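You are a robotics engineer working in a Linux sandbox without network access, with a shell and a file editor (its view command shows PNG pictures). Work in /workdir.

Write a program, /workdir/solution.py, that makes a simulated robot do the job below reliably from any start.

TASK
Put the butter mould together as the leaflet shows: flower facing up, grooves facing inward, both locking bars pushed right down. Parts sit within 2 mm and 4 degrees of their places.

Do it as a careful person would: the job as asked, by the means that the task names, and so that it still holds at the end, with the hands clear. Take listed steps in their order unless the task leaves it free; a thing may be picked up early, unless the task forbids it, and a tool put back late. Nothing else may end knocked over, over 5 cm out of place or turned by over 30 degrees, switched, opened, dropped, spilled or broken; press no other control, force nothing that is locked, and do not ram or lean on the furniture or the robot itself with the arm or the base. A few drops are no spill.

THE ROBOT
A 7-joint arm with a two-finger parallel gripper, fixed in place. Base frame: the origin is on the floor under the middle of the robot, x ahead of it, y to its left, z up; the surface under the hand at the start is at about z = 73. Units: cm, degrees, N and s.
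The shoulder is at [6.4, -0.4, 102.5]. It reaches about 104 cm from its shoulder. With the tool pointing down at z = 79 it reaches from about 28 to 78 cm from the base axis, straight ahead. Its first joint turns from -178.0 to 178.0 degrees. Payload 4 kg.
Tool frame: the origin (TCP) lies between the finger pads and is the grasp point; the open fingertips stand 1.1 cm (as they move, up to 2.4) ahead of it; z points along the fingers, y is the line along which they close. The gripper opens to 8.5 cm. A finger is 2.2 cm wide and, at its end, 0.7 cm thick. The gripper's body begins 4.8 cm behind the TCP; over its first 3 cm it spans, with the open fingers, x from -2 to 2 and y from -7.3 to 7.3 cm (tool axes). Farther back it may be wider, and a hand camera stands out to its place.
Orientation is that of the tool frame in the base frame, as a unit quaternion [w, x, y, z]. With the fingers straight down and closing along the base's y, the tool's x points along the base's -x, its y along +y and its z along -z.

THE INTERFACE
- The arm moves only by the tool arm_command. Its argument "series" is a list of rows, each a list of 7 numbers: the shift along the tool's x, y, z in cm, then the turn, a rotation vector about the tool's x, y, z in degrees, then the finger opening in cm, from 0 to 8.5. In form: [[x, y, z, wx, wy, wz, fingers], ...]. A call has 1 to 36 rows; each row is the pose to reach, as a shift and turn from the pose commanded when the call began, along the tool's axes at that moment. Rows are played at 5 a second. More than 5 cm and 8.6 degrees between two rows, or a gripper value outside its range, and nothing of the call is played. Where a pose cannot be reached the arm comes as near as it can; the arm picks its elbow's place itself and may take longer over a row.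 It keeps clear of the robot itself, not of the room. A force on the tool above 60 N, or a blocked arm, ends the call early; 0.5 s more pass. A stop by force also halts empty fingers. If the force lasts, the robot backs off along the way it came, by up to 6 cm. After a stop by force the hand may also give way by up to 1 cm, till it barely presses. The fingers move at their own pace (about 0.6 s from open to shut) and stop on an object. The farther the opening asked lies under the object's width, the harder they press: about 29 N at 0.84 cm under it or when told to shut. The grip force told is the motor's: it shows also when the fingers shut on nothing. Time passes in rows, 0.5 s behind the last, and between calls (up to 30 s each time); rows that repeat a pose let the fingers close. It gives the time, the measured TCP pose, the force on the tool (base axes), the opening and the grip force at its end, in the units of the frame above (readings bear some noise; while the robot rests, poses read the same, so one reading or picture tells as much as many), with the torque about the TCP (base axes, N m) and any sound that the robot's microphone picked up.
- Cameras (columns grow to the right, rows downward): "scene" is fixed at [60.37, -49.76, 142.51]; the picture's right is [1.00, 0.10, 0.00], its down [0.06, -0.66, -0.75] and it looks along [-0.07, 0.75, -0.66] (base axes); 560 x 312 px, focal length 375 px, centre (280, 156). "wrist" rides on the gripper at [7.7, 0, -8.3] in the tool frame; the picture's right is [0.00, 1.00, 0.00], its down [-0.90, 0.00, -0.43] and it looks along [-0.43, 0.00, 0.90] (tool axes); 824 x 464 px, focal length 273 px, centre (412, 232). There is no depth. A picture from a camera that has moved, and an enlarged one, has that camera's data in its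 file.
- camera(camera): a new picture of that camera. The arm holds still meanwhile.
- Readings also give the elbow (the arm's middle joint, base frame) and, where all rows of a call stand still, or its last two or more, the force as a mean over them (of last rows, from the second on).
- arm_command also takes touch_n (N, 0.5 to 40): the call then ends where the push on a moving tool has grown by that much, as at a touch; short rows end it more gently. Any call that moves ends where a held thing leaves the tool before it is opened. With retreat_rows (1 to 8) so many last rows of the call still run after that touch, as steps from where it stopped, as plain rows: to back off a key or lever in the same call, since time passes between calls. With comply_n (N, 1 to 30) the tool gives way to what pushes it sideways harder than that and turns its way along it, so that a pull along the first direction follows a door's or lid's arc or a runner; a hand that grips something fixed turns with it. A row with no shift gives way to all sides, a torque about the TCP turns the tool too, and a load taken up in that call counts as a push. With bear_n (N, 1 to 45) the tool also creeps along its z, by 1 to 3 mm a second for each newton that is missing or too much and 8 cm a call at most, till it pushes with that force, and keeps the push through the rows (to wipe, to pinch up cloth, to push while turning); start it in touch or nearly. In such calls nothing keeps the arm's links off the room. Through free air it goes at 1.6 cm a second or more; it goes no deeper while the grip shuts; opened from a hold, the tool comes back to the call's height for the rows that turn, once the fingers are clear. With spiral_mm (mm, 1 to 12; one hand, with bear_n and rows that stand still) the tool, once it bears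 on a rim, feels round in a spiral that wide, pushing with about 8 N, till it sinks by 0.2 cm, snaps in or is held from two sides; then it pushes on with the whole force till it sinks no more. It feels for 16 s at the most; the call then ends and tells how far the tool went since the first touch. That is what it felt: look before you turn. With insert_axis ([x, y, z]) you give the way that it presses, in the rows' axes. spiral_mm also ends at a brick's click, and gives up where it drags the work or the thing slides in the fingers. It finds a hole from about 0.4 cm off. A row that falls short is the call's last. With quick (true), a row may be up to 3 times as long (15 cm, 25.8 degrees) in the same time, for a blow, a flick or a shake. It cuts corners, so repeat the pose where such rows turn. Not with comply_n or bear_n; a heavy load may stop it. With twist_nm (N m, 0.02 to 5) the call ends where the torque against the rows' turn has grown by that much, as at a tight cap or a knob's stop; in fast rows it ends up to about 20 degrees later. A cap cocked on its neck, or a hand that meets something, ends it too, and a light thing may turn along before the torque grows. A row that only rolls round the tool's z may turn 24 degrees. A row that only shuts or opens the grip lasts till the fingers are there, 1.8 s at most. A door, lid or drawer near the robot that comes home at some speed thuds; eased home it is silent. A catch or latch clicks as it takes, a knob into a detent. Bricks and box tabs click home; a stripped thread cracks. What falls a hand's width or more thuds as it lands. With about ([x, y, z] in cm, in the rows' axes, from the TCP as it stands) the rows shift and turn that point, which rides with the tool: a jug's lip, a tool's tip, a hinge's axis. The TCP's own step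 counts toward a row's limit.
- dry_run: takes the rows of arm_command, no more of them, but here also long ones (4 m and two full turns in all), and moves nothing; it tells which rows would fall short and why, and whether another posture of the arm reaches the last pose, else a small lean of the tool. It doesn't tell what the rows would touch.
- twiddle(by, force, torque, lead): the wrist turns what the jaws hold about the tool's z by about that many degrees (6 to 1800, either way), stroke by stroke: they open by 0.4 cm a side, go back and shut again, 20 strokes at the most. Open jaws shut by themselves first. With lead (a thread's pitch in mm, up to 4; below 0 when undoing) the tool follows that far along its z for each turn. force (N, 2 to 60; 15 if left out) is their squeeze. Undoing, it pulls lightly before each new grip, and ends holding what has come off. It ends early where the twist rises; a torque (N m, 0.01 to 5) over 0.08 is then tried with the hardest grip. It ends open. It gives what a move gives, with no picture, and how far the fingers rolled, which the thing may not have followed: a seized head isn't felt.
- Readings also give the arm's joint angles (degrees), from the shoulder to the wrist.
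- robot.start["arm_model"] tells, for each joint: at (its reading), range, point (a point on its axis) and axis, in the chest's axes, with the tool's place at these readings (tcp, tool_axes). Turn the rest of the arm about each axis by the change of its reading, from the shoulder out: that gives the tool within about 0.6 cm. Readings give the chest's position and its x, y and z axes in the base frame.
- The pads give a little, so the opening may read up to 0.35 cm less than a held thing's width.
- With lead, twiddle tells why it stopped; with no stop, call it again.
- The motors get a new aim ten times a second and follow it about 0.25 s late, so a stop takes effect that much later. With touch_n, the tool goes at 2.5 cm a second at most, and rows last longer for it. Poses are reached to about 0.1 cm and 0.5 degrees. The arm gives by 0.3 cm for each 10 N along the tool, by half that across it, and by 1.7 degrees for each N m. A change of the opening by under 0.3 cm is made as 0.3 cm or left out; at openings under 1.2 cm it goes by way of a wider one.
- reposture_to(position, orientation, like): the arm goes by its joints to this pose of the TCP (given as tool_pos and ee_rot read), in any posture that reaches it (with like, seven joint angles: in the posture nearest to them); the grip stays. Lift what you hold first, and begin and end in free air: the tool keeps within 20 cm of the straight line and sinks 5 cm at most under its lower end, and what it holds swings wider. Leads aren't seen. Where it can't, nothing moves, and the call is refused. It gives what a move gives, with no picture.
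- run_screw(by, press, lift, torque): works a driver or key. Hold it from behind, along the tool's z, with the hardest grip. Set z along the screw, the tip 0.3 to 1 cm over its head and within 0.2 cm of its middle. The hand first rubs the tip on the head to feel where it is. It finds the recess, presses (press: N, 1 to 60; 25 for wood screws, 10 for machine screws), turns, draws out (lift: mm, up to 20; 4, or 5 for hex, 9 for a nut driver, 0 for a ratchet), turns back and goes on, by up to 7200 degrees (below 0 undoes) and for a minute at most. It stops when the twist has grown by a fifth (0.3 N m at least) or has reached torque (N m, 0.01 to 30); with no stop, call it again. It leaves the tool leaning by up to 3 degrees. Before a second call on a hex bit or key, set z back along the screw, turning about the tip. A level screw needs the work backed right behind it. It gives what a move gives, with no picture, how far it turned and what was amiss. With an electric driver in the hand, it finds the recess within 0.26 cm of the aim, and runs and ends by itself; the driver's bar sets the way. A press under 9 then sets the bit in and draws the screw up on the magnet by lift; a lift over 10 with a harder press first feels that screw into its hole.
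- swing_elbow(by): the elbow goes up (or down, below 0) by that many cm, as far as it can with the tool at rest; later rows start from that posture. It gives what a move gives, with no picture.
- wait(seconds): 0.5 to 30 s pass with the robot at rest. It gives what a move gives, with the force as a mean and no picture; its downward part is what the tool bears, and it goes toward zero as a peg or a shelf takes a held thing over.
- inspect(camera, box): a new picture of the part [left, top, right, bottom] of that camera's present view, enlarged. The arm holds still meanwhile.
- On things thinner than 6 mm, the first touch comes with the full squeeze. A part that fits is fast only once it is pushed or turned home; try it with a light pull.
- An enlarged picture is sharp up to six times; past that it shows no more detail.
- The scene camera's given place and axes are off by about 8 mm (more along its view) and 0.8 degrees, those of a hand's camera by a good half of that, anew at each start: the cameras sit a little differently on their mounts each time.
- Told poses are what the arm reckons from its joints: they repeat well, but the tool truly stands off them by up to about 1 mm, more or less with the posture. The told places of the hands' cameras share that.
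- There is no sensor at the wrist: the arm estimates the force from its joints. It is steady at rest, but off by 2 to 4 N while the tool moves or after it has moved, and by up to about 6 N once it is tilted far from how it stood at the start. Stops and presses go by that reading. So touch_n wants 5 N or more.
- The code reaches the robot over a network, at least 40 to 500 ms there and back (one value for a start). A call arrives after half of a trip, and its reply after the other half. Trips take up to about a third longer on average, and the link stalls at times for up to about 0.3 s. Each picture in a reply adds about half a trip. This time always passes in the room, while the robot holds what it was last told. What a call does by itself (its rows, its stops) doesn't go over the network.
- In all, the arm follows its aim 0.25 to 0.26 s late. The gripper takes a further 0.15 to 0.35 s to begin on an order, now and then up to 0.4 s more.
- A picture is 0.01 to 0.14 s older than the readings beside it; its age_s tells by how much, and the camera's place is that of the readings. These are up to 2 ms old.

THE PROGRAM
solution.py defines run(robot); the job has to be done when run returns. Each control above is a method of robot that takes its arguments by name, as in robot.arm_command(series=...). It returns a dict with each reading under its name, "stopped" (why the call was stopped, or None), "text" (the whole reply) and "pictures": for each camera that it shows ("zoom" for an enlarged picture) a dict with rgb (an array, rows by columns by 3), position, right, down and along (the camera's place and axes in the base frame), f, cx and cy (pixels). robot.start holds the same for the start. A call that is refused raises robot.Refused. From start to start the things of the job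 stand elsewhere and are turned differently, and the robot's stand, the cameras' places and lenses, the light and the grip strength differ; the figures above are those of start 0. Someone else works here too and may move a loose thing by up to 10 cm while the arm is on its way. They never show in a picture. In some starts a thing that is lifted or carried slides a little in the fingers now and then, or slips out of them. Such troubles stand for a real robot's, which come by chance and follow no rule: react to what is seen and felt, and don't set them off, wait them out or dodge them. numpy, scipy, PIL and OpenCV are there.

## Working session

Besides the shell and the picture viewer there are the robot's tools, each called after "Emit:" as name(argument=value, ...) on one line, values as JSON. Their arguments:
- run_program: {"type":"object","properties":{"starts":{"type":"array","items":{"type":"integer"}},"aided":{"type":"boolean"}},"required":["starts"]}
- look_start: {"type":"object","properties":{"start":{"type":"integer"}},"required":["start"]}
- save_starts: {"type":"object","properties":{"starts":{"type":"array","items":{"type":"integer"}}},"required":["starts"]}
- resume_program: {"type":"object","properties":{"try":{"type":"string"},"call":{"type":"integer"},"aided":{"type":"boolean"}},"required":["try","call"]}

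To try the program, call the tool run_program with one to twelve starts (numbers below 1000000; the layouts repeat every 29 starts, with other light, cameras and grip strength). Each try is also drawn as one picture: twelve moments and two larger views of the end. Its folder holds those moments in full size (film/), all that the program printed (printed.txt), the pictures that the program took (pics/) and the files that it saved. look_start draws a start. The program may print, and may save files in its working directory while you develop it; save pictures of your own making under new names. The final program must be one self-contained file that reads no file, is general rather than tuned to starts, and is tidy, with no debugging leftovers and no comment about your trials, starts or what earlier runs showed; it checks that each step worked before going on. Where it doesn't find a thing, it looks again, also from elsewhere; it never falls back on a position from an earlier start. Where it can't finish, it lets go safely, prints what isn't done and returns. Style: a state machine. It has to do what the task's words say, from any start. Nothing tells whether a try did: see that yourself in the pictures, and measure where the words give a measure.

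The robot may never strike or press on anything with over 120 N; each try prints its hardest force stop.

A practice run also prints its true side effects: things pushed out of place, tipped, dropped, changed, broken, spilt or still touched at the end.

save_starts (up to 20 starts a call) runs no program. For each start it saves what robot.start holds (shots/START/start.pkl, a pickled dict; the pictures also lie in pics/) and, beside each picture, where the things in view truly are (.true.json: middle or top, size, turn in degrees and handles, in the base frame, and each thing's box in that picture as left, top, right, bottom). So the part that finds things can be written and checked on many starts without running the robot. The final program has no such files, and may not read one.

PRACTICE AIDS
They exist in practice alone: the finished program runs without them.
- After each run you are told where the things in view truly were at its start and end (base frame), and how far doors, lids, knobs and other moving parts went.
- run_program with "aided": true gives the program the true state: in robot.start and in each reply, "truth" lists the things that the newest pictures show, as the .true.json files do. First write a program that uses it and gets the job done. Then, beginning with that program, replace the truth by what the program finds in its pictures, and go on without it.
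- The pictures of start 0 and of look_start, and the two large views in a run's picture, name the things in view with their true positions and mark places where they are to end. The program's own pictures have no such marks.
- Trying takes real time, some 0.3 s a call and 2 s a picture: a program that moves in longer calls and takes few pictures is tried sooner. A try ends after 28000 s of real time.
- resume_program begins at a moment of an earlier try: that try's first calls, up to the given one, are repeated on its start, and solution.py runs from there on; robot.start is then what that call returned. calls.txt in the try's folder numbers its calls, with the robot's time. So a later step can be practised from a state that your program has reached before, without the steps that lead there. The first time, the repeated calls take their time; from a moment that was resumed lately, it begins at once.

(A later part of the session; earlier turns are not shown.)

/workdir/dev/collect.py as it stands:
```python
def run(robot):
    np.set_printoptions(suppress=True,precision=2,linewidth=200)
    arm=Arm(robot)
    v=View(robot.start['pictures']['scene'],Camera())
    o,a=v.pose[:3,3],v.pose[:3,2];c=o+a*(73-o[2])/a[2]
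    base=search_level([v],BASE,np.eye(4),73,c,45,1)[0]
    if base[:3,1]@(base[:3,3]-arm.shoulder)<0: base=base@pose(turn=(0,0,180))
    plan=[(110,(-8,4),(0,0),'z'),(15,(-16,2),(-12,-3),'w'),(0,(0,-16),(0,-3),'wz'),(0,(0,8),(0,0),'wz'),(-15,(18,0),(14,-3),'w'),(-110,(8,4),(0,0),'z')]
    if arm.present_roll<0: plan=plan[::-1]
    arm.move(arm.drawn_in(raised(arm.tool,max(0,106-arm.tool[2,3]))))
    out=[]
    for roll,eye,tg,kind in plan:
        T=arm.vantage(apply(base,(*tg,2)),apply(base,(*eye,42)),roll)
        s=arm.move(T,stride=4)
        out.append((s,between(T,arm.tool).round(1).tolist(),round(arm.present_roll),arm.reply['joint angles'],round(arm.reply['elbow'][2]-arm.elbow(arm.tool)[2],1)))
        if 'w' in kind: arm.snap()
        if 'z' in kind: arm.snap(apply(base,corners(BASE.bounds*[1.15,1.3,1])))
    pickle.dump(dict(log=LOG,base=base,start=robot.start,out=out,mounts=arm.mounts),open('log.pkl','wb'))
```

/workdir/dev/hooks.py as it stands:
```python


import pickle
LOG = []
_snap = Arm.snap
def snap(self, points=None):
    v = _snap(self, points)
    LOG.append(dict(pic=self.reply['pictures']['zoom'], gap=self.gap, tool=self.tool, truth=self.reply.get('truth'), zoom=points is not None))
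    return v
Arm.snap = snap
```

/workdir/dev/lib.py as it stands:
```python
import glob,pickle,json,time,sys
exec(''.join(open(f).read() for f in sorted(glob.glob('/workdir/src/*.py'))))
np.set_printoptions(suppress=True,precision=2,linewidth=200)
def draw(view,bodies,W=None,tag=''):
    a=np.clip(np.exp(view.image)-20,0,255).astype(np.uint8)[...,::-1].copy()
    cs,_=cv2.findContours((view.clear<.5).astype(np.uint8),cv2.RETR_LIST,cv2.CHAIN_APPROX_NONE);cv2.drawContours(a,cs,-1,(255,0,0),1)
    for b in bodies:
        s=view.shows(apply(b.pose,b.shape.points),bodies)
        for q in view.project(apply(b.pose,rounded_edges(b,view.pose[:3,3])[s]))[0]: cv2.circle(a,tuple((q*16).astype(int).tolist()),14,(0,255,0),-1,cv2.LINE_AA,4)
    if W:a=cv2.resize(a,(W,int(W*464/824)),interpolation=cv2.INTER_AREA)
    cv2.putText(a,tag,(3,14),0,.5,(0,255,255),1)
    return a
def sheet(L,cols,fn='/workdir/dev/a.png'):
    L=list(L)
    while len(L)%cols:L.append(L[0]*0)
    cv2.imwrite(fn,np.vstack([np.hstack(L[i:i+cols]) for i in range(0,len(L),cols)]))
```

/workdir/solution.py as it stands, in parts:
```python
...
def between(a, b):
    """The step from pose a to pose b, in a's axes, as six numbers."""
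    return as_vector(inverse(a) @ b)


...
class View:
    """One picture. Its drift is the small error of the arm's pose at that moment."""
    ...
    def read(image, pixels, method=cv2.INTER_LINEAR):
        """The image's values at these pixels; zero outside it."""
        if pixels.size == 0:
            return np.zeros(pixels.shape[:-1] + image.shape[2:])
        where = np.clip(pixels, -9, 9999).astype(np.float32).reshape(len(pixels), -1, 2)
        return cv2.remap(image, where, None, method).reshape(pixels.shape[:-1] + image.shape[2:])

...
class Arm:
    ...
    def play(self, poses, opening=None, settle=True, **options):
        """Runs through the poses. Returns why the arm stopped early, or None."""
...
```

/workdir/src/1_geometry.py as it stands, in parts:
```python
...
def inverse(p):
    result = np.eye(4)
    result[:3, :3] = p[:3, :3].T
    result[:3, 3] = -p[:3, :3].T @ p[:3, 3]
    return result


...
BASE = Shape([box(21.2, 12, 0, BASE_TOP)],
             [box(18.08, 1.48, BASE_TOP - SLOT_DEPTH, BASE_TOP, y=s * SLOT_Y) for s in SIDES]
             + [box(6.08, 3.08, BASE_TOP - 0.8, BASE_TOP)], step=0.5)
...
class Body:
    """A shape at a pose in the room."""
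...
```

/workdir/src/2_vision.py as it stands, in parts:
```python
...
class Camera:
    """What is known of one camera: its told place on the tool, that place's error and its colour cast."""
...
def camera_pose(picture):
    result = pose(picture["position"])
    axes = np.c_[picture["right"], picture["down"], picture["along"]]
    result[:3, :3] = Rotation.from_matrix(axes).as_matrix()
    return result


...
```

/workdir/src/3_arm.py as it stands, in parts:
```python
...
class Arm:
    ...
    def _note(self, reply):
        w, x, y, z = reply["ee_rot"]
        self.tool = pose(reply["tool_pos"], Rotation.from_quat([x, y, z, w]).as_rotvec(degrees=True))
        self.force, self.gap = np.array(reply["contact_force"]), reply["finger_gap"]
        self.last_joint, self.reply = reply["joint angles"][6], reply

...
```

Emit:
run_program(starts=[0,1,3,9,10,14,20,21,27,28])

```text
start 0: the program crashed; ended at 6 s after 3 calls; force stops 0; side effects: none; picture: runs/008_start0/film.png
truly, at the start (base frame, cm): carved flower block middle [73.1, -3.3, 74.1], turned 144.0 degrees; long grooved board middle [36.3, 40.6, 77.4], turned -129.0 degrees; short end board middle [72.1, 11.8, 76.9], turned -17.0 degrees; dark locking bar middle [41.7, 24.1, 74.5], turned 92.0 degrees; long grooved board middle [40.9, 36.8, 77.4], turned 51.0 degrees; short end board middle [77.9, 10.1, 76.9], turned -17.0 degrees; dark locking bar middle [54.2, 13.3, 74.5], turned 72.0 degrees; slotted side rest middle [38.6, 38.7, 74.2], turned -39.0 degrees
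truly, at the end (base frame, cm): carved flower block middle [73.1, -3.3, 74.1], turned 144.0 degrees; long grooved board middle [36.3, 40.6, 77.4], turned -129.0 degrees; short end board middle [72.1, 11.8, 76.9], turned -17.0 degrees; dark locking bar middle [41.7, 24.1, 74.5], turned 92.0 degrees; long grooved board middle [40.9, 36.8, 77.4], turned 51.0 degrees; short end board middle [77.9, 10.1, 76.9], turned -17.0 degrees; dark locking bar middle [54.2, 13.3, 74.5], turned 72.0 degrees; leaflet middle [77.6, 34.1, 86.3], turned -40.0 degrees; slotted side rest middle [38.6, 38.7, 74.2], turned -39.0 degrees; slotted end rest middle [75.0, 11.0, 74.2], turned -17.0 degrees
Traceback (most recent call last):
  File "solution.py", line 712, in run
    if 'z' in kind: arm.snap(apply(base,corners(BASE.bounds*[1.15,1.3,1])))
                    ~~~~~~~~^^^^^^^^^^^^^^^^^^^^^^^^^^^^^^^^^^^^^^^^^^^^^^^
  File "solution.py", line 692, in snap
    v = _snap(self, points)
  File "solution.py", line 682, in snap
    self._note(self.robot.inspect(camera="wrist", box=window))
    ~~~~~~~~~~^^^^^^^^^^^^^^^^^^^^^^^^^^^^^^^^^^^^^^^^^^^^^^^^
  File "solution.py", line 563, in _note
    w, x, y, z = reply["ee_rot"]
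                 ~~~~~^^^^^^^^^^
KeyError: 'ee_rot'

start 1: the program crashed; ended at 6 s after 3 calls; force stops 0; side effects: none; picture: runs/008_start1/film.png
truly, at the start (base frame, cm): carved flower block middle [65.6, 6.4, 74.1], turned -21.0 degrees; long grooved board middle [30.4, 52.6, 77.4], turned -126.0 degrees; short end board middle [61.9, 25.9, 76.9], turned -53.0 degrees; dark locking bar middle [36.7, 31.9, 74.5], turned 101.0 degrees; long grooved board middle [35.2, 49.1, 77.4], turned 54.0 degrees; short end board middle [65.5, 21.2, 76.9], turned -53.0 degrees; dark locking bar middle [52.3, 22.4, 74.5], turned 80.0 degrees; gold cone disc middle [73.4, -5.5, 76.0], turned -45.0 degrees; silver cone disc middle [79.6, -11.7, 76.0], turned -45.0 degrees; silver cone disc middle [79.5, 0.7, 76.0], turned -45.0 degrees; silver cone disc middle [85.7, -17.8, 76.0], turned -45.0 degrees; gold cone disc middle [85.7, -5.5, 76.0], turned -45.0 degrees
truly, at the end (base frame, cm): carved flower block middle [65.6, 6.4, 74.1], turned -21.0 degrees; long grooved board middle [30.4, 52.6, 77.4], turned -126.0 degrees; short end board middle [61.9, 25.9, 76.9], turned -53.0 degrees; dark locking bar middle [36.7, 31.9, 74.5], turned 101.0 degrees; long grooved board middle [35.2, 49.1, 77.4], turned 54.0 degrees; short end board middle [65.5, 21.2, 76.9], turned -53.0 degrees; dark locking bar middle [52.3, 22.4, 74.5], turned 80.0 degrees; leaflet middle [64.7, 50.2, 86.3], turned -46.0 degrees; slotted end rest middle [63.7, 23.6, 74.2], turned -53.0 degrees; slotted side rest middle [32.8, 50.9, 74.2], turned -36.0 degrees
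Traceback (most recent call last):
  File "solution.py", line 712, in run
    if 'z' in kind: arm.snap(apply(base,corners(BASE.bounds*[1.15,1.3,1])))
                    ~~~~~~~~^^^^^^^^^^^^^^^^^^^^^^^^^^^^^^^^^^^^^^^^^^^^^^^
  File "solution.py", line 692, in snap
    v = _snap(self, points)
  File "solution.py", line 682, in snap
    self._note(self.robot.inspect(camera="wrist", box=window))
    ~~~~~~~~~~^^^^^^^^^^^^^^^^^^^^^^^^^^^^^^^^^^^^^^^^^^^^^^^^
  File "solution.py", line 563, in _note
    w, x, y, z = reply["ee_rot"]
                 ~~~~~^^^^^^^^^^
KeyError: 'ee_rot'

start 3: the program crashed; ended at 5 s after 3 calls; force stops 0; side effects: none; picture: runs/008_start3/film.png
truly, at the start (base frame, cm): carved flower block middle [62.9, 6.7, 74.1], turned -18.0 degrees; long grooved board middle [28.1, 50.1, 77.4], turned -127.0 degrees; short end board middle [68.3, 18.8, 76.9], turned -51.0 degrees; dark locking bar middle [36.7, 40.0, 74.5], turned 116.0 degrees; long grooved board middle [33.0, 46.6, 77.4], turned 53.0 degrees; short end board middle [72.1, 14.2, 76.9], turned -51.0 degrees; dark locking bar middle [51.0, 19.5, 74.5], turned -116.0 degrees; slotted side rest middle [30.6, 48.4, 74.2], turned -37.0 degrees
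truly, at the end (base frame, cm): carved flower block middle [62.9, 6.7, 74.1], turned -18.0 degrees; long grooved board middle [28.1, 50.1, 77.4], turned -127.0 degrees; short end board middle [68.3, 18.8, 76.9], turned -51.0 degrees; dark locking bar middle [36.7, 40.0, 74.5], turned 116.0 degrees; long grooved board middle [33.0, 46.6, 77.4], turned 53.0 degrees; short end board middle [72.1, 14.2, 76.9], turned -51.0 degrees; dark locking bar middle [51.0, 19.5, 74.5], turned -116.0 degrees; leaflet middle [66.1, 47.1, 86.3], turned -49.0 degrees; slotted end rest middle [70.2, 16.5, 74.2], turned -51.0 degrees; slotted side rest middle [30.6, 48.4, 74.2], turned -37.0 degrees
Traceback (most recent call last):
  File "solution.py", line 712, in run
    if 'z' in kind: arm.snap(apply(base,corners(BASE.bounds*[1.15,1.3,1])))
                    ~~~~~~~~^^^^^^^^^^^^^^^^^^^^^^^^^^^^^^^^^^^^^^^^^^^^^^^
  File "solution.py", line 692, in snap
    v = _snap(self, points)
  File "solution.py", line 682, in snap
    self._note(self.robot.inspect(camera="wrist", box=window))
    ~~~~~~~~~~^^^^^^^^^^^^^^^^^^^^^^^^^^^^^^^^^^^^^^^^^^^^^^^^
  File "solution.py", line 563, in _note
    w, x, y, z = reply["ee_rot"]
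                 ~~~~~^^^^^^^^^^
KeyError: 'ee_rot'

start 9: the program crashed; ended at 5 s after 3 calls; force stops 0; side effects: none; picture: runs/008_start9/film.png
truly, at the start (base frame, cm): carved flower block middle [71.5, 9.5, 74.1], turned -73.0 degrees; long grooved board middle [40.2, 43.5, 77.4], turned -156.0 degrees; short end board middle [80.9, 18.2, 76.9], turned -74.0 degrees; dark locking bar middle [53.2, 25.9, 74.5], turned -167.0 degrees; long grooved board middle [42.6, 38.0, 77.4], turned 24.0 degrees; short end board middle [82.6, 12.5, 76.9], turned -74.0 degrees; dark locking bar middle [71.7, 22.5, 74.5], turned 141.0 degrees; slotted side rest middle [41.4, 40.7, 74.2], turned -66.0 degrees
truly, at the end (base frame, cm): carved flower block middle [71.5, 9.5, 74.1], turned -73.0 degrees; long grooved board middle [40.2, 43.5, 77.4], turned -156.0 degrees; short end board middle [80.9, 18.2, 76.9], turned -74.0 degrees; dark locking bar middle [53.2, 25.9, 74.5], turned -167.0 degrees; long grooved board middle [42.6, 38.0, 77.4], turned 24.0 degrees; short end board middle [82.6, 12.5, 76.9], turned -74.0 degrees; dark locking bar middle [71.7, 22.5, 74.5], turned 141.0 degrees; leaflet middle [81.2, 39.7, 86.3], turned -44.0 degrees; slotted side rest middle [41.4, 40.7, 74.2], turned -66.0 degrees; slotted end rest middle [81.7, 15.4, 74.2], turned -74.0 degrees
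Traceback (most recent call last):
  File "solution.py", line 712, in run
    if 'z' in kind: arm.snap(apply(base,corners(BASE.bounds*[1.15,1.3,1])))
                    ~~~~~~~~^^^^^^^^^^^^^^^^^^^^^^^^^^^^^^^^^^^^^^^^^^^^^^^
  File "solution.py", line 692, in snap
    v = _snap(self, points)
  File "solution.py", line 682, in snap
    self._note(self.robot.inspect(camera="wrist", box=window))
    ~~~~~~~~~~^^^^^^^^^^^^^^^^^^^^^^^^^^^^^^^^^^^^^^^^^^^^^^^^
  File "solution.py", line 563, in _note
    w, x, y, z = reply["ee_rot"]
                 ~~~~~^^^^^^^^^^
KeyError: 'ee_rot'

start 10: the program crashed; ended at 8 s after 3 calls; force stops 0; side effects: none; picture: runs/008_start10/film.png
truly, at the start (base frame, cm): carved flower block middle [59.6, 18.5, 74.1], turned -84.0 degrees; long grooved board middle [31.8, 57.6, 77.4], turned -135.0 degrees; short end board middle [66.0, 28.9, 76.9], turned -59.0 degrees; dark locking bar middle [36.3, 40.7, 74.5], turned -81.0 degrees; long grooved board middle [36.1, 53.3, 77.4], turned 45.0 degrees; short end board middle [69.0, 23.8, 76.9], turned -59.0 degrees; dark locking bar middle [59.9, 32.1, 74.5], turned 144.0 degrees; gold cone disc middle [73.4, 1.6, 76.0], turned -45.0 degrees; silver cone disc middle [79.6, -4.6, 76.0], turned -45.0 degrees; silver cone disc middle [85.7, -10.7, 76.0], turned -45.0 degrees; silver cone disc middle [79.5, 7.7, 76.0], turned -45.0 degrees; gold cone disc middle [85.7, 1.6, 76.0], turned -45.0 degrees; pegged draining board middle [85.7, 1.6, 75.0], turned -45.0 degrees; gold cone disc middle [91.9, -4.6, 76.0], turned -45.0 degrees
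truly, at the end (base frame, cm): carved flower block middle [59.6, 18.5, 74.1], turned -84.0 degrees; long grooved board middle [31.8, 57.6, 77.4], turned -135.0 degrees; short end board middle [66.0, 28.9, 76.9], turned -59.0 degrees; dark locking bar middle [36.3, 40.7, 74.5], turned -81.0 degrees; long grooved board middle [36.1, 53.3, 77.4], turned 45.0 degrees; short end board middle [69.0, 23.8, 76.9], turned -59.0 degrees; dark locking bar middle [59.9, 32.1, 74.5], turned 144.0 degrees; leaflet middle [71.1, 48.6, 86.3], turned -48.0 degrees; slotted end rest middle [67.5, 26.4, 74.2], turned -59.0 degrees; slotted side rest middle [34.0, 55.4, 74.2], turned -45.0 degrees
Traceback (most recent call last):
  File "solution.py", line 712, in run
    if 'z' in kind: arm.snap(apply(base,corners(BASE.bounds*[1.15,1.3,1])))
                    ~~~~~~~~^^^^^^^^^^^^^^^^^^^^^^^^^^^^^^^^^^^^^^^^^^^^^^^
  File "solution.py", line 692, in snap
    v = _snap(self, points)
  File "solution.py", line 682, in snap
    self._note(self.robot.inspect(camera="wrist", box=window))
    ~~~~~~~~~~^^^^^^^^^^^^^^^^^^^^^^^^^^^^^^^^^^^^^^^^^^^^^^^^
  File "solution.py", line 563, in _note
    w, x, y, z = reply["ee_rot"]
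                 ~~~~~^^^^^^^^^^
KeyError: 'ee_rot'

start 14: the program crashed; ended at 5 s after 3 calls; force stops 0; side effects: none; picture: runs/008_start14/film.png
truly, at the start (base frame, cm): carved flower block middle [46.8, 34.5, 74.1], turned -42.0 degrees; long grooved board middle [31.2, 58.5, 77.4], turned -150.0 degrees; short end board middle [63.1, 24.1, 76.9], turned -47.0 degrees; dark locking bar middle [39.5, 42.2, 74.5], turned -7.0 degrees; long grooved board middle [34.2, 53.3, 77.4], turned 30.0 degrees; short end board middle [67.2, 19.7, 76.9], turned -47.0 degrees; dark locking bar middle [54.0, 27.9, 74.5], turned 118.0 degrees; slotted side rest middle [32.7, 55.9, 74.2], turned -60.0 degrees
truly, at the end (base frame, cm): carved flower block middle [46.8, 34.5, 74.1], turned -42.0 degrees; long grooved board middle [31.2, 58.5, 77.4], turned -150.0 degrees; short end board middle [63.1, 24.1, 76.9], turned -47.0 degrees; dark locking bar middle [39.5, 42.2, 74.5], turned -7.0 degrees; long grooved board middle [34.2, 53.3, 77.4], turned 30.0 degrees; short end board middle [67.2, 19.7, 76.9], turned -47.0 degrees; dark locking bar middle [54.0, 27.9, 74.5], turned 118.0 degrees; leaflet middle [70.4, 57.1, 86.3], turned -43.0 degrees; slotted side rest middle [32.7, 55.9, 74.2], turned -60.0 degrees; slotted end rest middle [65.1, 21.9, 74.2], turned -47.0 degrees
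Traceback (most recent call last):
  File "solution.py", line 712, in run
    if 'z' in kind: arm.snap(apply(base,corners(BASE.bounds*[1.15,1.3,1])))
                    ~~~~~~~~^^^^^^^^^^^^^^^^^^^^^^^^^^^^^^^^^^^^^^^^^^^^^^^
  File "solution.py", line 692, in snap
    v = _snap(self, points)
  File "solution.py", line 682, in snap
    self._note(self.robot.inspect(camera="wrist", box=window))
    ~~~~~~~~~~^^^^^^^^^^^^^^^^^^^^^^^^^^^^^^^^^^^^^^^^^^^^^^^^
  File "solution.py", line 563, in _note
    w, x, y, z = reply["ee_rot"]
                 ~~~~~^^^^^^^^^^
KeyError: 'ee_rot'

start 20: the program crashed; ended at 6 s after 3 calls; force stops 0; side effects: none; picture: runs/008_start20/film.png
truly, at the start (base frame, cm): carved flower block middle [53.0, 18.5, 74.1], turned 97.0 degrees; long grooved board middle [72.1, -30.3, 77.4], turned 14.0 degrees; short end board middle [69.9, 13.2, 76.9], turned 87.0 degrees; dark locking bar middle [82.3, -10.8, 74.5], turned -172.0 degrees; long grooved board middle [70.6, -24.5, 77.4], turned -166.0 degrees; short end board middle [70.3, 19.2, 76.9], turned 87.0 degrees; dark locking bar middle [73.9, 6.5, 74.5], turned -94.0 degrees; leaflet middle [50.3, -12.4, 86.3], turned 89.0 degrees; gold cone disc middle [64.6, 35.8, 76.0], turned 90.0 degrees; slotted end rest middle [70.1, 16.2, 74.2], turned 87.0 degrees; silver cone disc middle [64.6, 44.5, 76.0], turned 90.0 degrees; silver cone disc middle [73.3, 35.8, 76.0], turned 90.0 degrees
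truly, at the end (base frame, cm): carved flower block middle [53.0, 18.5, 74.1], turned 97.0 degrees; long grooved board middle [72.1, -30.3, 77.4], turned 14.0 degrees; short end board middle [69.9, 13.2, 76.9], turned 87.0 degrees; dark locking bar middle [82.3, -10.8, 74.5], turned -172.0 degrees; long grooved board middle [70.6, -24.5, 77.4], turned -166.0 degrees; short end board middle [70.3, 19.2, 76.9], turned 87.0 degrees; dark locking bar middle [73.9, 6.5, 74.5], turned -94.0 degrees; leaflet middle [50.3, -12.4, 86.3], turned 89.0 degrees; slotted side rest middle [71.3, -27.4, 74.2], turned 104.0 degrees; slotted end rest middle [70.1, 16.2, 74.2], turned 87.0 degrees
Traceback (most recent call last):
  File "solution.py", line 712, in run
    if 'z' in kind: arm.snap(apply(base,corners(BASE.bounds*[1.15,1.3,1])))
                    ~~~~~~~~^^^^^^^^^^^^^^^^^^^^^^^^^^^^^^^^^^^^^^^^^^^^^^^
  File "solution.py", line 692, in snap
    v = _snap(self, points)
  File "solution.py", line 682, in snap
    self._note(self.robot.inspect(camera="wrist", box=window))
    ~~~~~~~~~~^^^^^^^^^^^^^^^^^^^^^^^^^^^^^^^^^^^^^^^^^^^^^^^^
  File "solution.py", line 563, in _note
    w, x, y, z = reply["ee_rot"]
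                 ~~~~~^^^^^^^^^^
KeyError: 'ee_rot'

start 21: the program crashed; ended at 5 s after 3 calls; force stops 0; side effects: none; picture: runs/008_start21/film.png
truly, at the start (base frame, cm): carved flower block middle [69.1, 6.5, 74.1], turned 92.0 degrees; long grooved board middle [34.5, 44.9, 77.4], turned -133.0 degrees; short end board middle [72.2, 22.6, 76.9], turned -52.0 degrees; dark locking bar middle [46.9, 25.7, 74.5], turned 102.0 degrees; long grooved board middle [38.8, 40.8, 77.4], turned 47.0 degrees; short end board middle [75.8, 17.8, 76.9], turned -52.0 degrees; dark locking bar middle [61.8, 22.1, 74.5], turned 113.0 degrees
truly, at the end (base frame, cm): carved flower block middle [69.1, 6.5, 74.1], turned 92.0 degrees; long grooved board middle [34.5, 44.9, 77.4], turned -133.0 degrees; short end board middle [72.2, 22.6, 76.9], turned -52.0 degrees; dark locking bar middle [46.9, 25.7, 74.5], turned 102.0 degrees; long grooved board middle [38.8, 40.8, 77.4], turned 47.0 degrees; short end board middle [75.8, 17.8, 76.9], turned -52.0 degrees; dark locking bar middle [61.8, 22.1, 74.5], turned 113.0 degrees; slotted end rest middle [74.0, 20.2, 74.2], turned -52.0 degrees; leaflet middle [68.4, 52.3, 86.3], turned -48.0 degrees; slotted side rest middle [36.7, 42.8, 74.2], turned -43.0 degrees
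Traceback (most recent call last):
  File "solution.py", line 712, in run
    if 'z' in kind: arm.snap(apply(base,corners(BASE.bounds*[1.15,1.3,1])))
                    ~~~~~~~~^^^^^^^^^^^^^^^^^^^^^^^^^^^^^^^^^^^^^^^^^^^^^^^
  File "solution.py", line 692, in snap
    v = _snap(self, points)
  File "solution.py", line 682, in snap
    self._note(self.robot.inspect(camera="wrist", box=window))
    ~~~~~~~~~~^^^^^^^^^^^^^^^^^^^^^^^^^^^^^^^^^^^^^^^^^^^^^^^^
  File "solution.py", line 563, in _note
    w, x, y, z = reply["ee_rot"]
                 ~~~~~^^^^^^^^^^
KeyError: 'ee_rot'

start 27: the program crashed; ended at 5 s after 3 calls; force stops 0; side effects: none; picture: runs/008_start27/film.png
truly, at the start (base frame, cm): carved flower block middle [75.6, 6.5, 74.1], turned -26.0 degrees; long grooved board middle [40.6, 42.0, 77.4], turned -131.0 degrees; short end board middle [77.1, 17.5, 76.9], turned -18.0 degrees; dark locking bar middle [63.3, 14.1, 74.5], turned 84.0 degrees; long grooved board middle [45.1, 38.1, 77.4], turned 49.0 degrees; short end board middle [82.7, 15.7, 76.9], turned -18.0 degrees; dark locking bar middle [57.0, 10.1, 74.5], turned 35.0 degrees; slotted side rest middle [42.8, 40.1, 74.2], turned -41.0 degrees
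truly, at the end (base frame, cm): carved flower block middle [75.6, 6.5, 74.1], turned -26.0 degrees; long grooved board middle [40.6, 42.0, 77.4], turned -131.0 degrees; short end board middle [77.1, 17.5, 76.9], turned -18.0 degrees; dark locking bar middle [63.3, 14.1, 74.5], turned 84.0 degrees; long grooved board middle [45.1, 38.1, 77.4], turned 49.0 degrees; short end board middle [82.7, 15.7, 76.9], turned -18.0 degrees; dark locking bar middle [57.0, 10.1, 74.5], turned 35.0 degrees; leaflet middle [78.3, 44.9, 86.3], turned -45.0 degrees; slotted end rest middle [79.9, 16.6, 74.2], turned -18.0 degrees; slotted side rest middle [42.8, 40.1, 74.2], turned -41.0 degrees
Traceback (most recent call last):
  File "solution.py", line 712, in run
    if 'z' in kind: arm.snap(apply(base,corners(BASE.bounds*[1.15,1.3,1])))
                    ~~~~~~~~^^^^^^^^^^^^^^^^^^^^^^^^^^^^^^^^^^^^^^^^^^^^^^^
  File "solution.py", line 692, in snap
    v = _snap(self, points)
  File "solution.py", line 682, in snap
    self._note(self.robot.inspect(camera="wrist", box=window))
    ~~~~~~~~~~^^^^^^^^^^^^^^^^^^^^^^^^^^^^^^^^^^^^^^^^^^^^^^^^
  File "solution.py", line 563, in _note
    w, x, y, z = reply["ee_rot"]
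                 ~~~~~^^^^^^^^^^
KeyError: 'ee_rot'

start 28: the program crashed; ended at 5 s after 3 calls; force stops 0; side effects: none; picture: runs/008_start28/film.png
truly, at the start (base frame, cm): carved flower block middle [74.2, -1.8, 74.1], turned -51.0 degrees; long grooved board middle [34.9, 41.7, 77.4], turned -136.0 degrees; short end board middle [60.4, 10.5, 76.9], turned -45.0 degrees; dark locking bar middle [44.2, 33.6, 74.5], turned -66.0 degrees; long grooved board middle [39.0, 37.4, 77.4], turned 44.0 degrees; short end board middle [64.6, 6.2, 76.9], turned -45.0 degrees; dark locking bar middle [46.4, 12.3, 74.5], turned -132.0 degrees; slotted end rest middle [62.5, 8.4, 74.2], turned -45.0 degrees
truly, at the end (base frame, cm): carved flower block middle [74.2, -1.8, 74.1], turned -51.0 degrees; long grooved board middle [34.9, 41.7, 77.4], turned -136.0 degrees; short end board middle [60.4, 10.5, 76.9], turned -45.0 degrees; dark locking bar middle [44.2, 33.6, 74.5], turned -66.0 degrees; long grooved board middle [39.0, 37.4, 77.4], turned 44.0 degrees; short end board middle [64.6, 6.2, 76.9], turned -45.0 degrees; dark locking bar middle [46.4, 12.3, 74.5], turned -132.0 degrees; leaflet middle [72.6, 34.3, 86.3], turned -45.0 degrees; slotted end rest middle [62.5, 8.4, 74.2], turned -45.0 degrees; slotted side rest middle [37.0, 39.6, 74.2], turned -46.0 degrees
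Traceback (most recent call last):
  File "solution.py", line 712, in run
    if 'z' in kind: arm.snap(apply(base,corners(BASE.bounds*[1.15,1.3,1])))
                    ~~~~~~~~^^^^^^^^^^^^^^^^^^^^^^^^^^^^^^^^^^^^^^^^^^^^^^^
  File "solution.py", line 692, in snap
    v = _snap(self, points)
  File "solution.py", line 682, in snap
    self._note(self.robot.inspect(camera="wrist", box=window))
    ~~~~~~~~~~^^^^^^^^^^^^^^^^^^^^^^^^^^^^^^^^^^^^^^^^^^^^^^^^
  File "solution.py", line 563, in _note
    w, x, y, z = reply["ee_rot"]
                 ~~~~~^^^^^^^^^^
KeyError: 'ee_rot'
```

```bash
cd /workdir; rm -rf runs/008*; python3 - <<'E'
s=open('src/3_arm.py').read()
s=s.replace('''        self._note(self.robot.inspect(camera="wrist", box=window))
        view = View(self.reply["pictures"]["zoom"], self.camera, self.gap)
''','''        self.picture = self.robot.inspect(camera="wrist", box=window)["pictures"]["zoom"]
        view = View(self.picture, self.camera, self.gap)
''')
open('src/3_arm.py','w').write(s)
s=open('dev/hooks.py').read()
s=s.replace("self.reply['pictures']['zoom']","self.picture")
open('dev/hooks.py','w').write(s)
E
cat src/*.py dev/hooks.py dev/collect.py > solution.py
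```

```text
(no output)
```

Emit:
run_program(starts=[20])

```text
start 20: the program ran to its end; ended at 25 s after 15 calls; force stops 0; side effects: none; picture: runs/009_start20/film.png
truly, at the start (base frame, cm): carved flower block middle [53.0, 18.5, 74.1], turned 97.0 degrees; long grooved board middle [72.1, -30.3, 77.4], turned 14.0 degrees; short end board middle [69.9, 13.2, 76.9], turned 87.0 degrees; dark locking bar middle [82.3, -10.8, 74.5], turned -172.0 degrees; long grooved board middle [70.6, -24.5, 77.4], turned -166.0 degrees; short end board middle [70.3, 19.2, 76.9], turned 87.0 degrees; dark locking bar middle [73.9, 6.5, 74.5], turned -94.0 degrees; leaflet middle [50.3, -12.4, 86.3], turned 89.0 degrees; gold cone disc middle [64.6, 35.8, 76.0], turned 90.0 degrees; slotted end rest middle [70.1, 16.2, 74.2], turned 87.0 degrees; silver cone disc middle [64.6, 44.5, 76.0], turned 90.0 degrees; silver cone disc middle [73.3, 35.8, 76.0], turned 90.0 degrees
truly, at the end (base frame, cm): carved flower block middle [53.0, 18.5, 74.1], turned 97.0 degrees; long grooved board middle [72.1, -30.3, 77.4], turned 14.0 degrees; short end board middle [69.9, 13.2, 76.9], turned 87.0 degrees; dark locking bar middle [82.3, -10.8, 74.5], turned -172.0 degrees; long grooved board middle [70.6, -24.5, 77.4], turned -166.0 degrees; short end board middle [70.3, 19.2, 76.9], turned 87.0 degrees; dark locking bar middle [73.9, 6.5, 74.5], turned -94.0 degrees; leaflet middle [50.3, -12.4, 86.3], turned 89.0 degrees; slotted side rest middle [71.3, -27.4, 74.2], turned 104.0 degrees; slotted end rest middle [70.1, 16.2, 74.2], turned 87.0 degrees
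```

```bash
cd /workdir; cat > dev/t_show.py <<'E'
from lib import *
d=pickle.load(open(sys.argv[1]+'/log.pkl','rb'))
for o in d['out']:print(o)
print(np.array(d['mounts']).round(3))
cam=Camera(inverse(d['log'][0]['tool'])@camera_pose(d['log'][0]['pic']))
sheet([draw(View(l['pic'],cam,l['gap']),[Body(BASE,d['base'])],480) for l in d['log']],4)
E
python3 dev/t_show.py runs/009_start20
```

```text
(None, [0.0, 0.0, -0.0, 0.2, 0.2, 0.1], 118, [-13.0, 48.9, -16.6, 28.8, 10.8, 101.0, 113.5], np.float64(-0.4))
(None, [-0.1, 0.0, 0.0, -0.2, 0.3, 0.2], 17, [3.3, 37.1, -0.6, 51.6, 1.6, 85.0, 17.0], np.float64(-0.0))
(None, [0.1, 0.0, 0.1, -0.1, -0.0, -0.4], 1, [-8.5, 4.2, 5.5, 112.7, -9.1, 31.9, 8.3], np.float64(-0.0))
(None, [-0.0, 0.1, -0.1, 0.2, -0.2, -0.1], 0, [-5.6, 46.2, 6.7, 34.2, -3.8, 94.5, 2.3], np.float64(0.0))
(None, [-0.1, -0.1, 0.3, 0.2, 0.1, 0.1], -17, [-17.3, 42.7, 11.8, 42.4, -8.2, 88.0, -13.7], np.float64(-0.1))
(None, [-0.0, -0.0, 0.0, 0.2, 0.2, 0.1], -119, [0.2, 48.8, 27.2, 29.9, -16.7, 101.4, -111.3], np.float64(-0.5))
[[ 0.06 -0.01  0.16 -0.04  0.05 -0.12]
 [ 0.08 -0.01 -0.01  0.03 -0.06 -0.15]
 [ 0.07 -0.08  0.02 -0.06 -0.15 -0.03]
 [ 0.07 -0.08  0.03 -0.07 -0.14 -0.04]
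 [ 0.03 -0.06  0.07 -0.13 -0.04 -0.  ]
 [ 0.04 -0.06  0.07 -0.14 -0.04 -0.  ]
 [ 0.07 -0.03 -0.04  0.03 -0.02  0.04]
 [-0.05 -0.01 -0.01 -0.05  0.07 -0.08]]
```

View /workdir/dev/a.png

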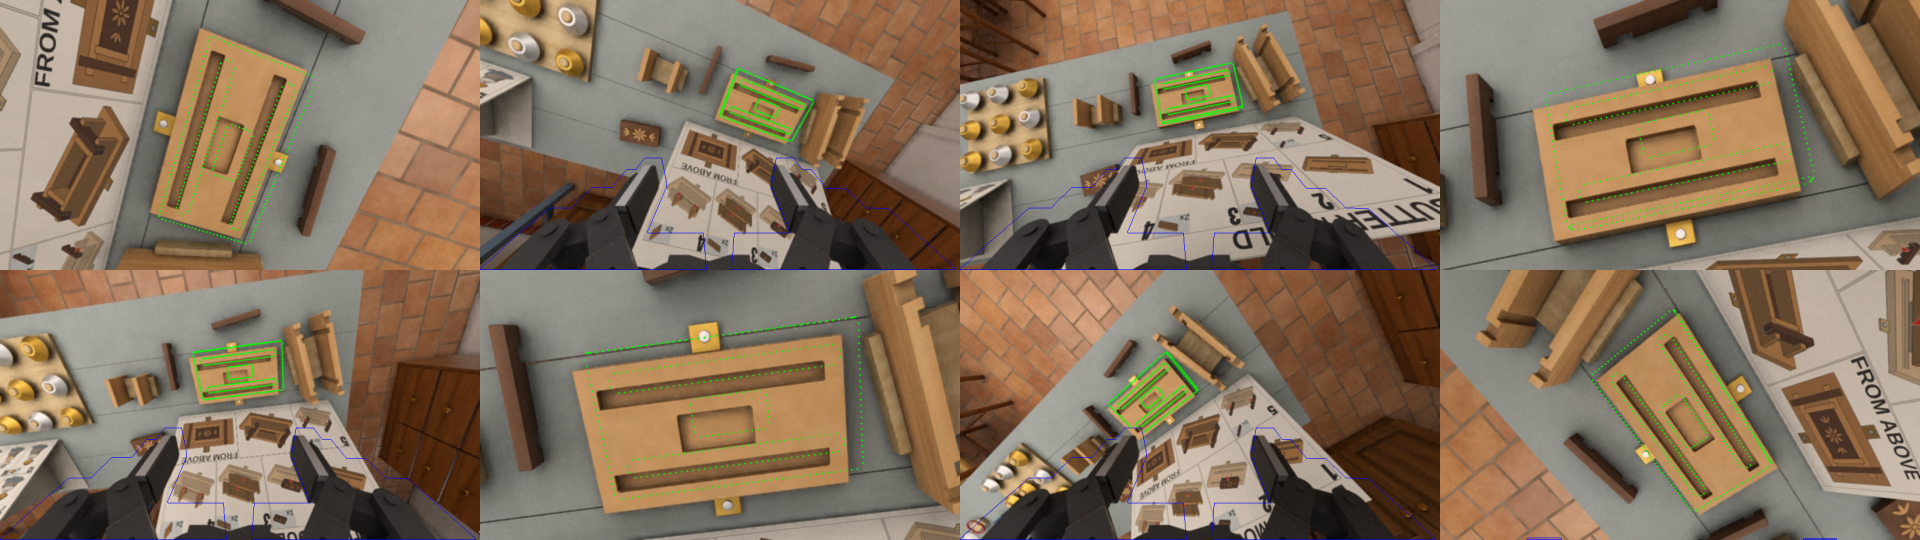

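```bash
cd /workdir; python3 - <<'E'
s=open('dev/collect.py').read()
s=s.replace("        out.append(","        t0=arm.tool;arm.play([arm.aim]*2);out.append(('settle',between(t0,arm.tool).round(2).tolist()))\n        out.append(")
open('dev/collect.py','w').write(s)
E
cat src/*.py dev/hooks.py dev/collect.py > solution.py
```

```text
(no output)
```

Emit:
run_program(starts=[0,3,9,10,14,27,28])

```text
start 0: the program ran to its end; ended at 30 s after 21 calls; force stops 0; side effects: none; picture: runs/010_start0/film.png
truly, at the start (base frame, cm): carved flower block middle [73.1, -3.3, 74.1], turned 144.0 degrees; long grooved board middle [36.3, 40.6, 77.4], turned -129.0 degrees; short end board middle [72.1, 11.8, 76.9], turned -17.0 degrees; dark locking bar middle [41.7, 24.1, 74.5], turned 92.0 degrees; long grooved board middle [40.9, 36.8, 77.4], turned 51.0 degrees; short end board middle [77.9, 10.1, 76.9], turned -17.0 degrees; dark locking bar middle [54.2, 13.3, 74.5], turned 72.0 degrees; slotted side rest middle [38.6, 38.7, 74.2], turned -39.0 degrees
truly, at the end (base frame, cm): carved flower block middle [73.1, -3.3, 74.1], turned 144.0 degrees; long grooved board middle [36.3, 40.6, 77.4], turned -129.0 degrees; short end board middle [72.1, 11.8, 76.9], turned -17.0 degrees; dark locking bar middle [41.7, 24.1, 74.5], turned 92.0 degrees; long grooved board middle [40.9, 36.8, 77.4], turned 51.0 degrees; short end board middle [77.9, 10.1, 76.9], turned -17.0 degrees; dark locking bar middle [54.2, 13.3, 74.5], turned 72.0 degrees; leaflet middle [77.6, 34.1, 86.3], turned -40.0 degrees; slotted side rest middle [38.6, 38.7, 74.2], turned -39.0 degrees; slotted end rest middle [75.0, 11.0, 74.2], turned -17.0 degrees

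start 3: the program ran to its end; ended at 28 s after 21 calls; force stops 0; side effects: none; picture: runs/010_start3/film.png
truly, at the start (base frame, cm): carved flower block middle [62.9, 6.7, 74.1], turned -18.0 degrees; long grooved board middle [28.1, 50.1, 77.4], turned -127.0 degrees; short end board middle [68.3, 18.8, 76.9], turned -51.0 degrees; dark locking bar middle [36.7, 40.0, 74.5], turned 116.0 degrees; long grooved board middle [33.0, 46.6, 77.4], turned 53.0 degrees; short end board middle [72.1, 14.2, 76.9], turned -51.0 degrees; dark locking bar middle [51.0, 19.5, 74.5], turned -116.0 degrees; slotted side rest middle [30.6, 48.4, 74.2], turned -37.0 degrees
truly, at the end (base frame, cm): carved flower block middle [62.9, 6.7, 74.1], turned -18.0 degrees; long grooved board middle [28.1, 50.1, 77.4], turned -127.0 degrees; short end board middle [68.3, 18.8, 76.9], turned -51.0 degrees; dark locking bar middle [36.7, 40.0, 74.5], turned 116.0 degrees; long grooved board middle [33.0, 46.6, 77.4], turned 53.0 degrees; short end board middle [72.1, 14.2, 76.9], turned -51.0 degrees; dark locking bar middle [51.0, 19.5, 74.5], turned -116.0 degrees; leaflet middle [66.1, 47.1, 86.3], turned -49.0 degrees; slotted end rest middle [70.2, 16.5, 74.2], turned -51.0 degrees; slotted side rest middle [30.6, 48.4, 74.2], turned -37.0 degrees

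start 9: the program ran to its end; ended at 26 s after 21 calls; force stops 0; side effects: none; picture: runs/010_start9/film.png
truly, at the start (base frame, cm): carved flower block middle [71.5, 9.5, 74.1], turned -73.0 degrees; long grooved board middle [40.2, 43.5, 77.4], turned -156.0 degrees; short end board middle [80.9, 18.2, 76.9], turned -74.0 degrees; dark locking bar middle [53.2, 25.9, 74.5], turned -167.0 degrees; long grooved board middle [42.6, 38.0, 77.4], turned 24.0 degrees; short end board middle [82.6, 12.5, 76.9], turned -74.0 degrees; dark locking bar middle [71.7, 22.5, 74.5], turned 141.0 degrees; slotted side rest middle [41.4, 40.7, 74.2], turned -66.0 degrees
truly, at the end (base frame, cm): carved flower block middle [71.5, 9.5, 74.1], turned -73.0 degrees; long grooved board middle [40.2, 43.5, 77.4], turned -156.0 degrees; short end board middle [80.9, 18.2, 76.9], turned -74.0 degrees; dark locking bar middle [53.2, 25.9, 74.5], turned -167.0 degrees; long grooved board middle [42.6, 38.0, 77.4], turned 24.0 degrees; short end board middle [82.6, 12.5, 76.9], turned -74.0 degrees; dark locking bar middle [71.7, 22.5, 74.5], turned 141.0 degrees; leaflet middle [81.2, 39.7, 86.3], turned -44.0 degrees; slotted side rest middle [41.4, 40.7, 74.2], turned -66.0 degrees; slotted end rest middle [81.7, 15.4, 74.2], turned -74.0 degrees

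start 10: the program ran to its end; ended at 32 s after 21 calls; force stops 0; side effects: none; picture: runs/010_start10/film.png
truly, at the start (base frame, cm): carved flower block middle [59.6, 18.5, 74.1], turned -84.0 degrees; long grooved board middle [31.8, 57.6, 77.4], turned -135.0 degrees; short end board middle [66.0, 28.9, 76.9], turned -59.0 degrees; dark locking bar middle [36.3, 40.7, 74.5], turned -81.0 degrees; long grooved board middle [36.1, 53.3, 77.4], turned 45.0 degrees; short end board middle [69.0, 23.8, 76.9], turned -59.0 degrees; dark locking bar middle [59.9, 32.1, 74.5], turned 144.0 degrees; gold cone disc middle [73.4, 1.6, 76.0], turned -45.0 degrees; silver cone disc middle [79.6, -4.6, 76.0], turned -45.0 degrees; silver cone disc middle [85.7, -10.7, 76.0], turned -45.0 degrees; silver cone disc middle [79.5, 7.7, 76.0], turned -45.0 degrees; gold cone disc middle [85.7, 1.6, 76.0], turned -45.0 degrees; pegged draining board middle [85.7, 1.6, 75.0], turned -45.0 degrees; gold cone disc middle [91.9, -4.6, 76.0], turned -45.0 degrees
truly, at the end (base frame, cm): carved flower block middle [59.6, 18.5, 74.1], turned -84.0 degrees; long grooved board middle [31.8, 57.6, 77.4], turned -135.0 degrees; short end board middle [66.0, 28.9, 76.9], turned -59.0 degrees; dark locking bar middle [36.3, 40.7, 74.5], turned -81.0 degrees; long grooved board middle [36.1, 53.3, 77.4], turned 45.0 degrees; short end board middle [69.0, 23.8, 76.9], turned -59.0 degrees; dark locking bar middle [59.9, 32.1, 74.5], turned 144.0 degrees; leaflet middle [71.1, 48.6, 86.3], turned -48.0 degrees; slotted side rest middle [34.0, 55.4, 74.2], turned -45.0 degrees; slotted end rest middle [67.5, 26.4, 74.2], turned -59.0 degrees

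start 14: the program ran to its end; ended at 28 s after 21 calls; force stops 0; side effects: none; picture: runs/010_start14/film.png
truly, at the start (base frame, cm): carved flower block middle [46.8, 34.5, 74.1], turned -42.0 degrees; long grooved board middle [31.2, 58.5, 77.4], turned -150.0 degrees; short end board middle [63.1, 24.1, 76.9], turned -47.0 degrees; dark locking bar middle [39.5, 42.2, 74.5], turned -7.0 degrees; long grooved board middle [34.2, 53.3, 77.4], turned 30.0 degrees; short end board middle [67.2, 19.7, 76.9], turned -47.0 degrees; dark locking bar middle [54.0, 27.9, 74.5], turned 118.0 degrees; slotted side rest middle [32.7, 55.9, 74.2], turned -60.0 degrees
truly, at the end (base frame, cm): carved flower block middle [46.8, 34.5, 74.1], turned -42.0 degrees; long grooved board middle [31.2, 58.5, 77.4], turned -150.0 degrees; short end board middle [63.1, 24.1, 76.9], turned -47.0 degrees; dark locking bar middle [39.5, 42.2, 74.5], turned -7.0 degrees; long grooved board middle [34.2, 53.3, 77.4], turned 30.0 degrees; short end board middle [67.2, 19.7, 76.9], turned -47.0 degrees; dark locking bar middle [54.0, 27.9, 74.5], turned 118.0 degrees; leaflet middle [70.4, 57.1, 86.3], turned -43.0 degrees; slotted side rest middle [32.7, 55.9, 74.2], turned -60.0 degrees; slotted end rest middle [65.1, 21.9, 74.2], turned -47.0 degrees

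start 27: the program ran to its end; ended at 31 s after 21 calls; force stops 0; side effects: none; picture: runs/010_start27/film.png
truly, at the start (base frame, cm): carved flower block middle [75.6, 6.5, 74.1], turned -26.0 degrees; long grooved board middle [40.6, 42.0, 77.4], turned -131.0 degrees; short end board middle [77.1, 17.5, 76.9], turned -18.0 degrees; dark locking bar middle [63.3, 14.1, 74.5], turned 84.0 degrees; long grooved board middle [45.1, 38.1, 77.4], turned 49.0 degrees; short end board middle [82.7, 15.7, 76.9], turned -18.0 degrees; dark locking bar middle [57.0, 10.1, 74.5], turned 35.0 degrees; slotted side rest middle [42.8, 40.1, 74.2], turned -41.0 degrees
truly, at the end (base frame, cm): carved flower block middle [75.6, 6.5, 74.1], turned -26.0 degrees; long grooved board middle [40.6, 42.0, 77.4], turned -131.0 degrees; short end board middle [77.1, 17.5, 76.9], turned -18.0 degrees; dark locking bar middle [63.3, 14.1, 74.5], turned 84.0 degrees; long grooved board middle [45.1, 38.1, 77.4], turned 49.0 degrees; short end board middle [82.7, 15.7, 76.9], turned -18.0 degrees; dark locking bar middle [57.0, 10.1, 74.5], turned 35.0 degrees; leaflet middle [78.3, 44.9, 86.3], turned -45.0 degrees; slotted end rest middle [79.9, 16.6, 74.2], turned -18.0 degrees; slotted side rest middle [42.8, 40.1, 74.2], turned -41.0 degrees

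start 28: the program ran to its end; ended at 46 s after 23 calls; force stops 0; side effects: none; picture: runs/010_start28/film.png
truly, at the start (base frame, cm): carved flower block middle [74.2, -1.8, 74.1], turned -51.0 degrees; long grooved board middle [34.9, 41.7, 77.4], turned -136.0 degrees; short end board middle [60.4, 10.5, 76.9], turned -45.0 degrees; dark locking bar middle [44.2, 33.6, 74.5], turned -66.0 degrees; long grooved board middle [39.0, 37.4, 77.4], turned 44.0 degrees; short end board middle [64.6, 6.2, 76.9], turned -45.0 degrees; dark locking bar middle [46.4, 12.3, 74.5], turned -132.0 degrees; slotted end rest middle [62.5, 8.4, 74.2], turned -45.0 degrees
truly, at the end (base frame, cm): carved flower block middle [74.2, -1.8, 74.1], turned -51.0 degrees; long grooved board middle [34.9, 41.7, 77.4], turned -136.0 degrees; short end board middle [60.4, 10.5, 76.9], turned -45.0 degrees; dark locking bar middle [44.2, 33.6, 74.5], turned -66.0 degrees; long grooved board middle [39.0, 37.4, 77.4], turned 44.0 degrees; short end board middle [64.6, 6.2, 76.9], turned -45.0 degrees; dark locking bar middle [46.4, 12.3, 74.5], turned -132.0 degrees; leaflet middle [72.6, 34.3, 86.3], turned -45.0 degrees; slotted end rest middle [62.5, 8.4, 74.2], turned -45.0 degrees; slotted side rest middle [37.0, 39.6, 74.2], turned -46.0 degrees
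```

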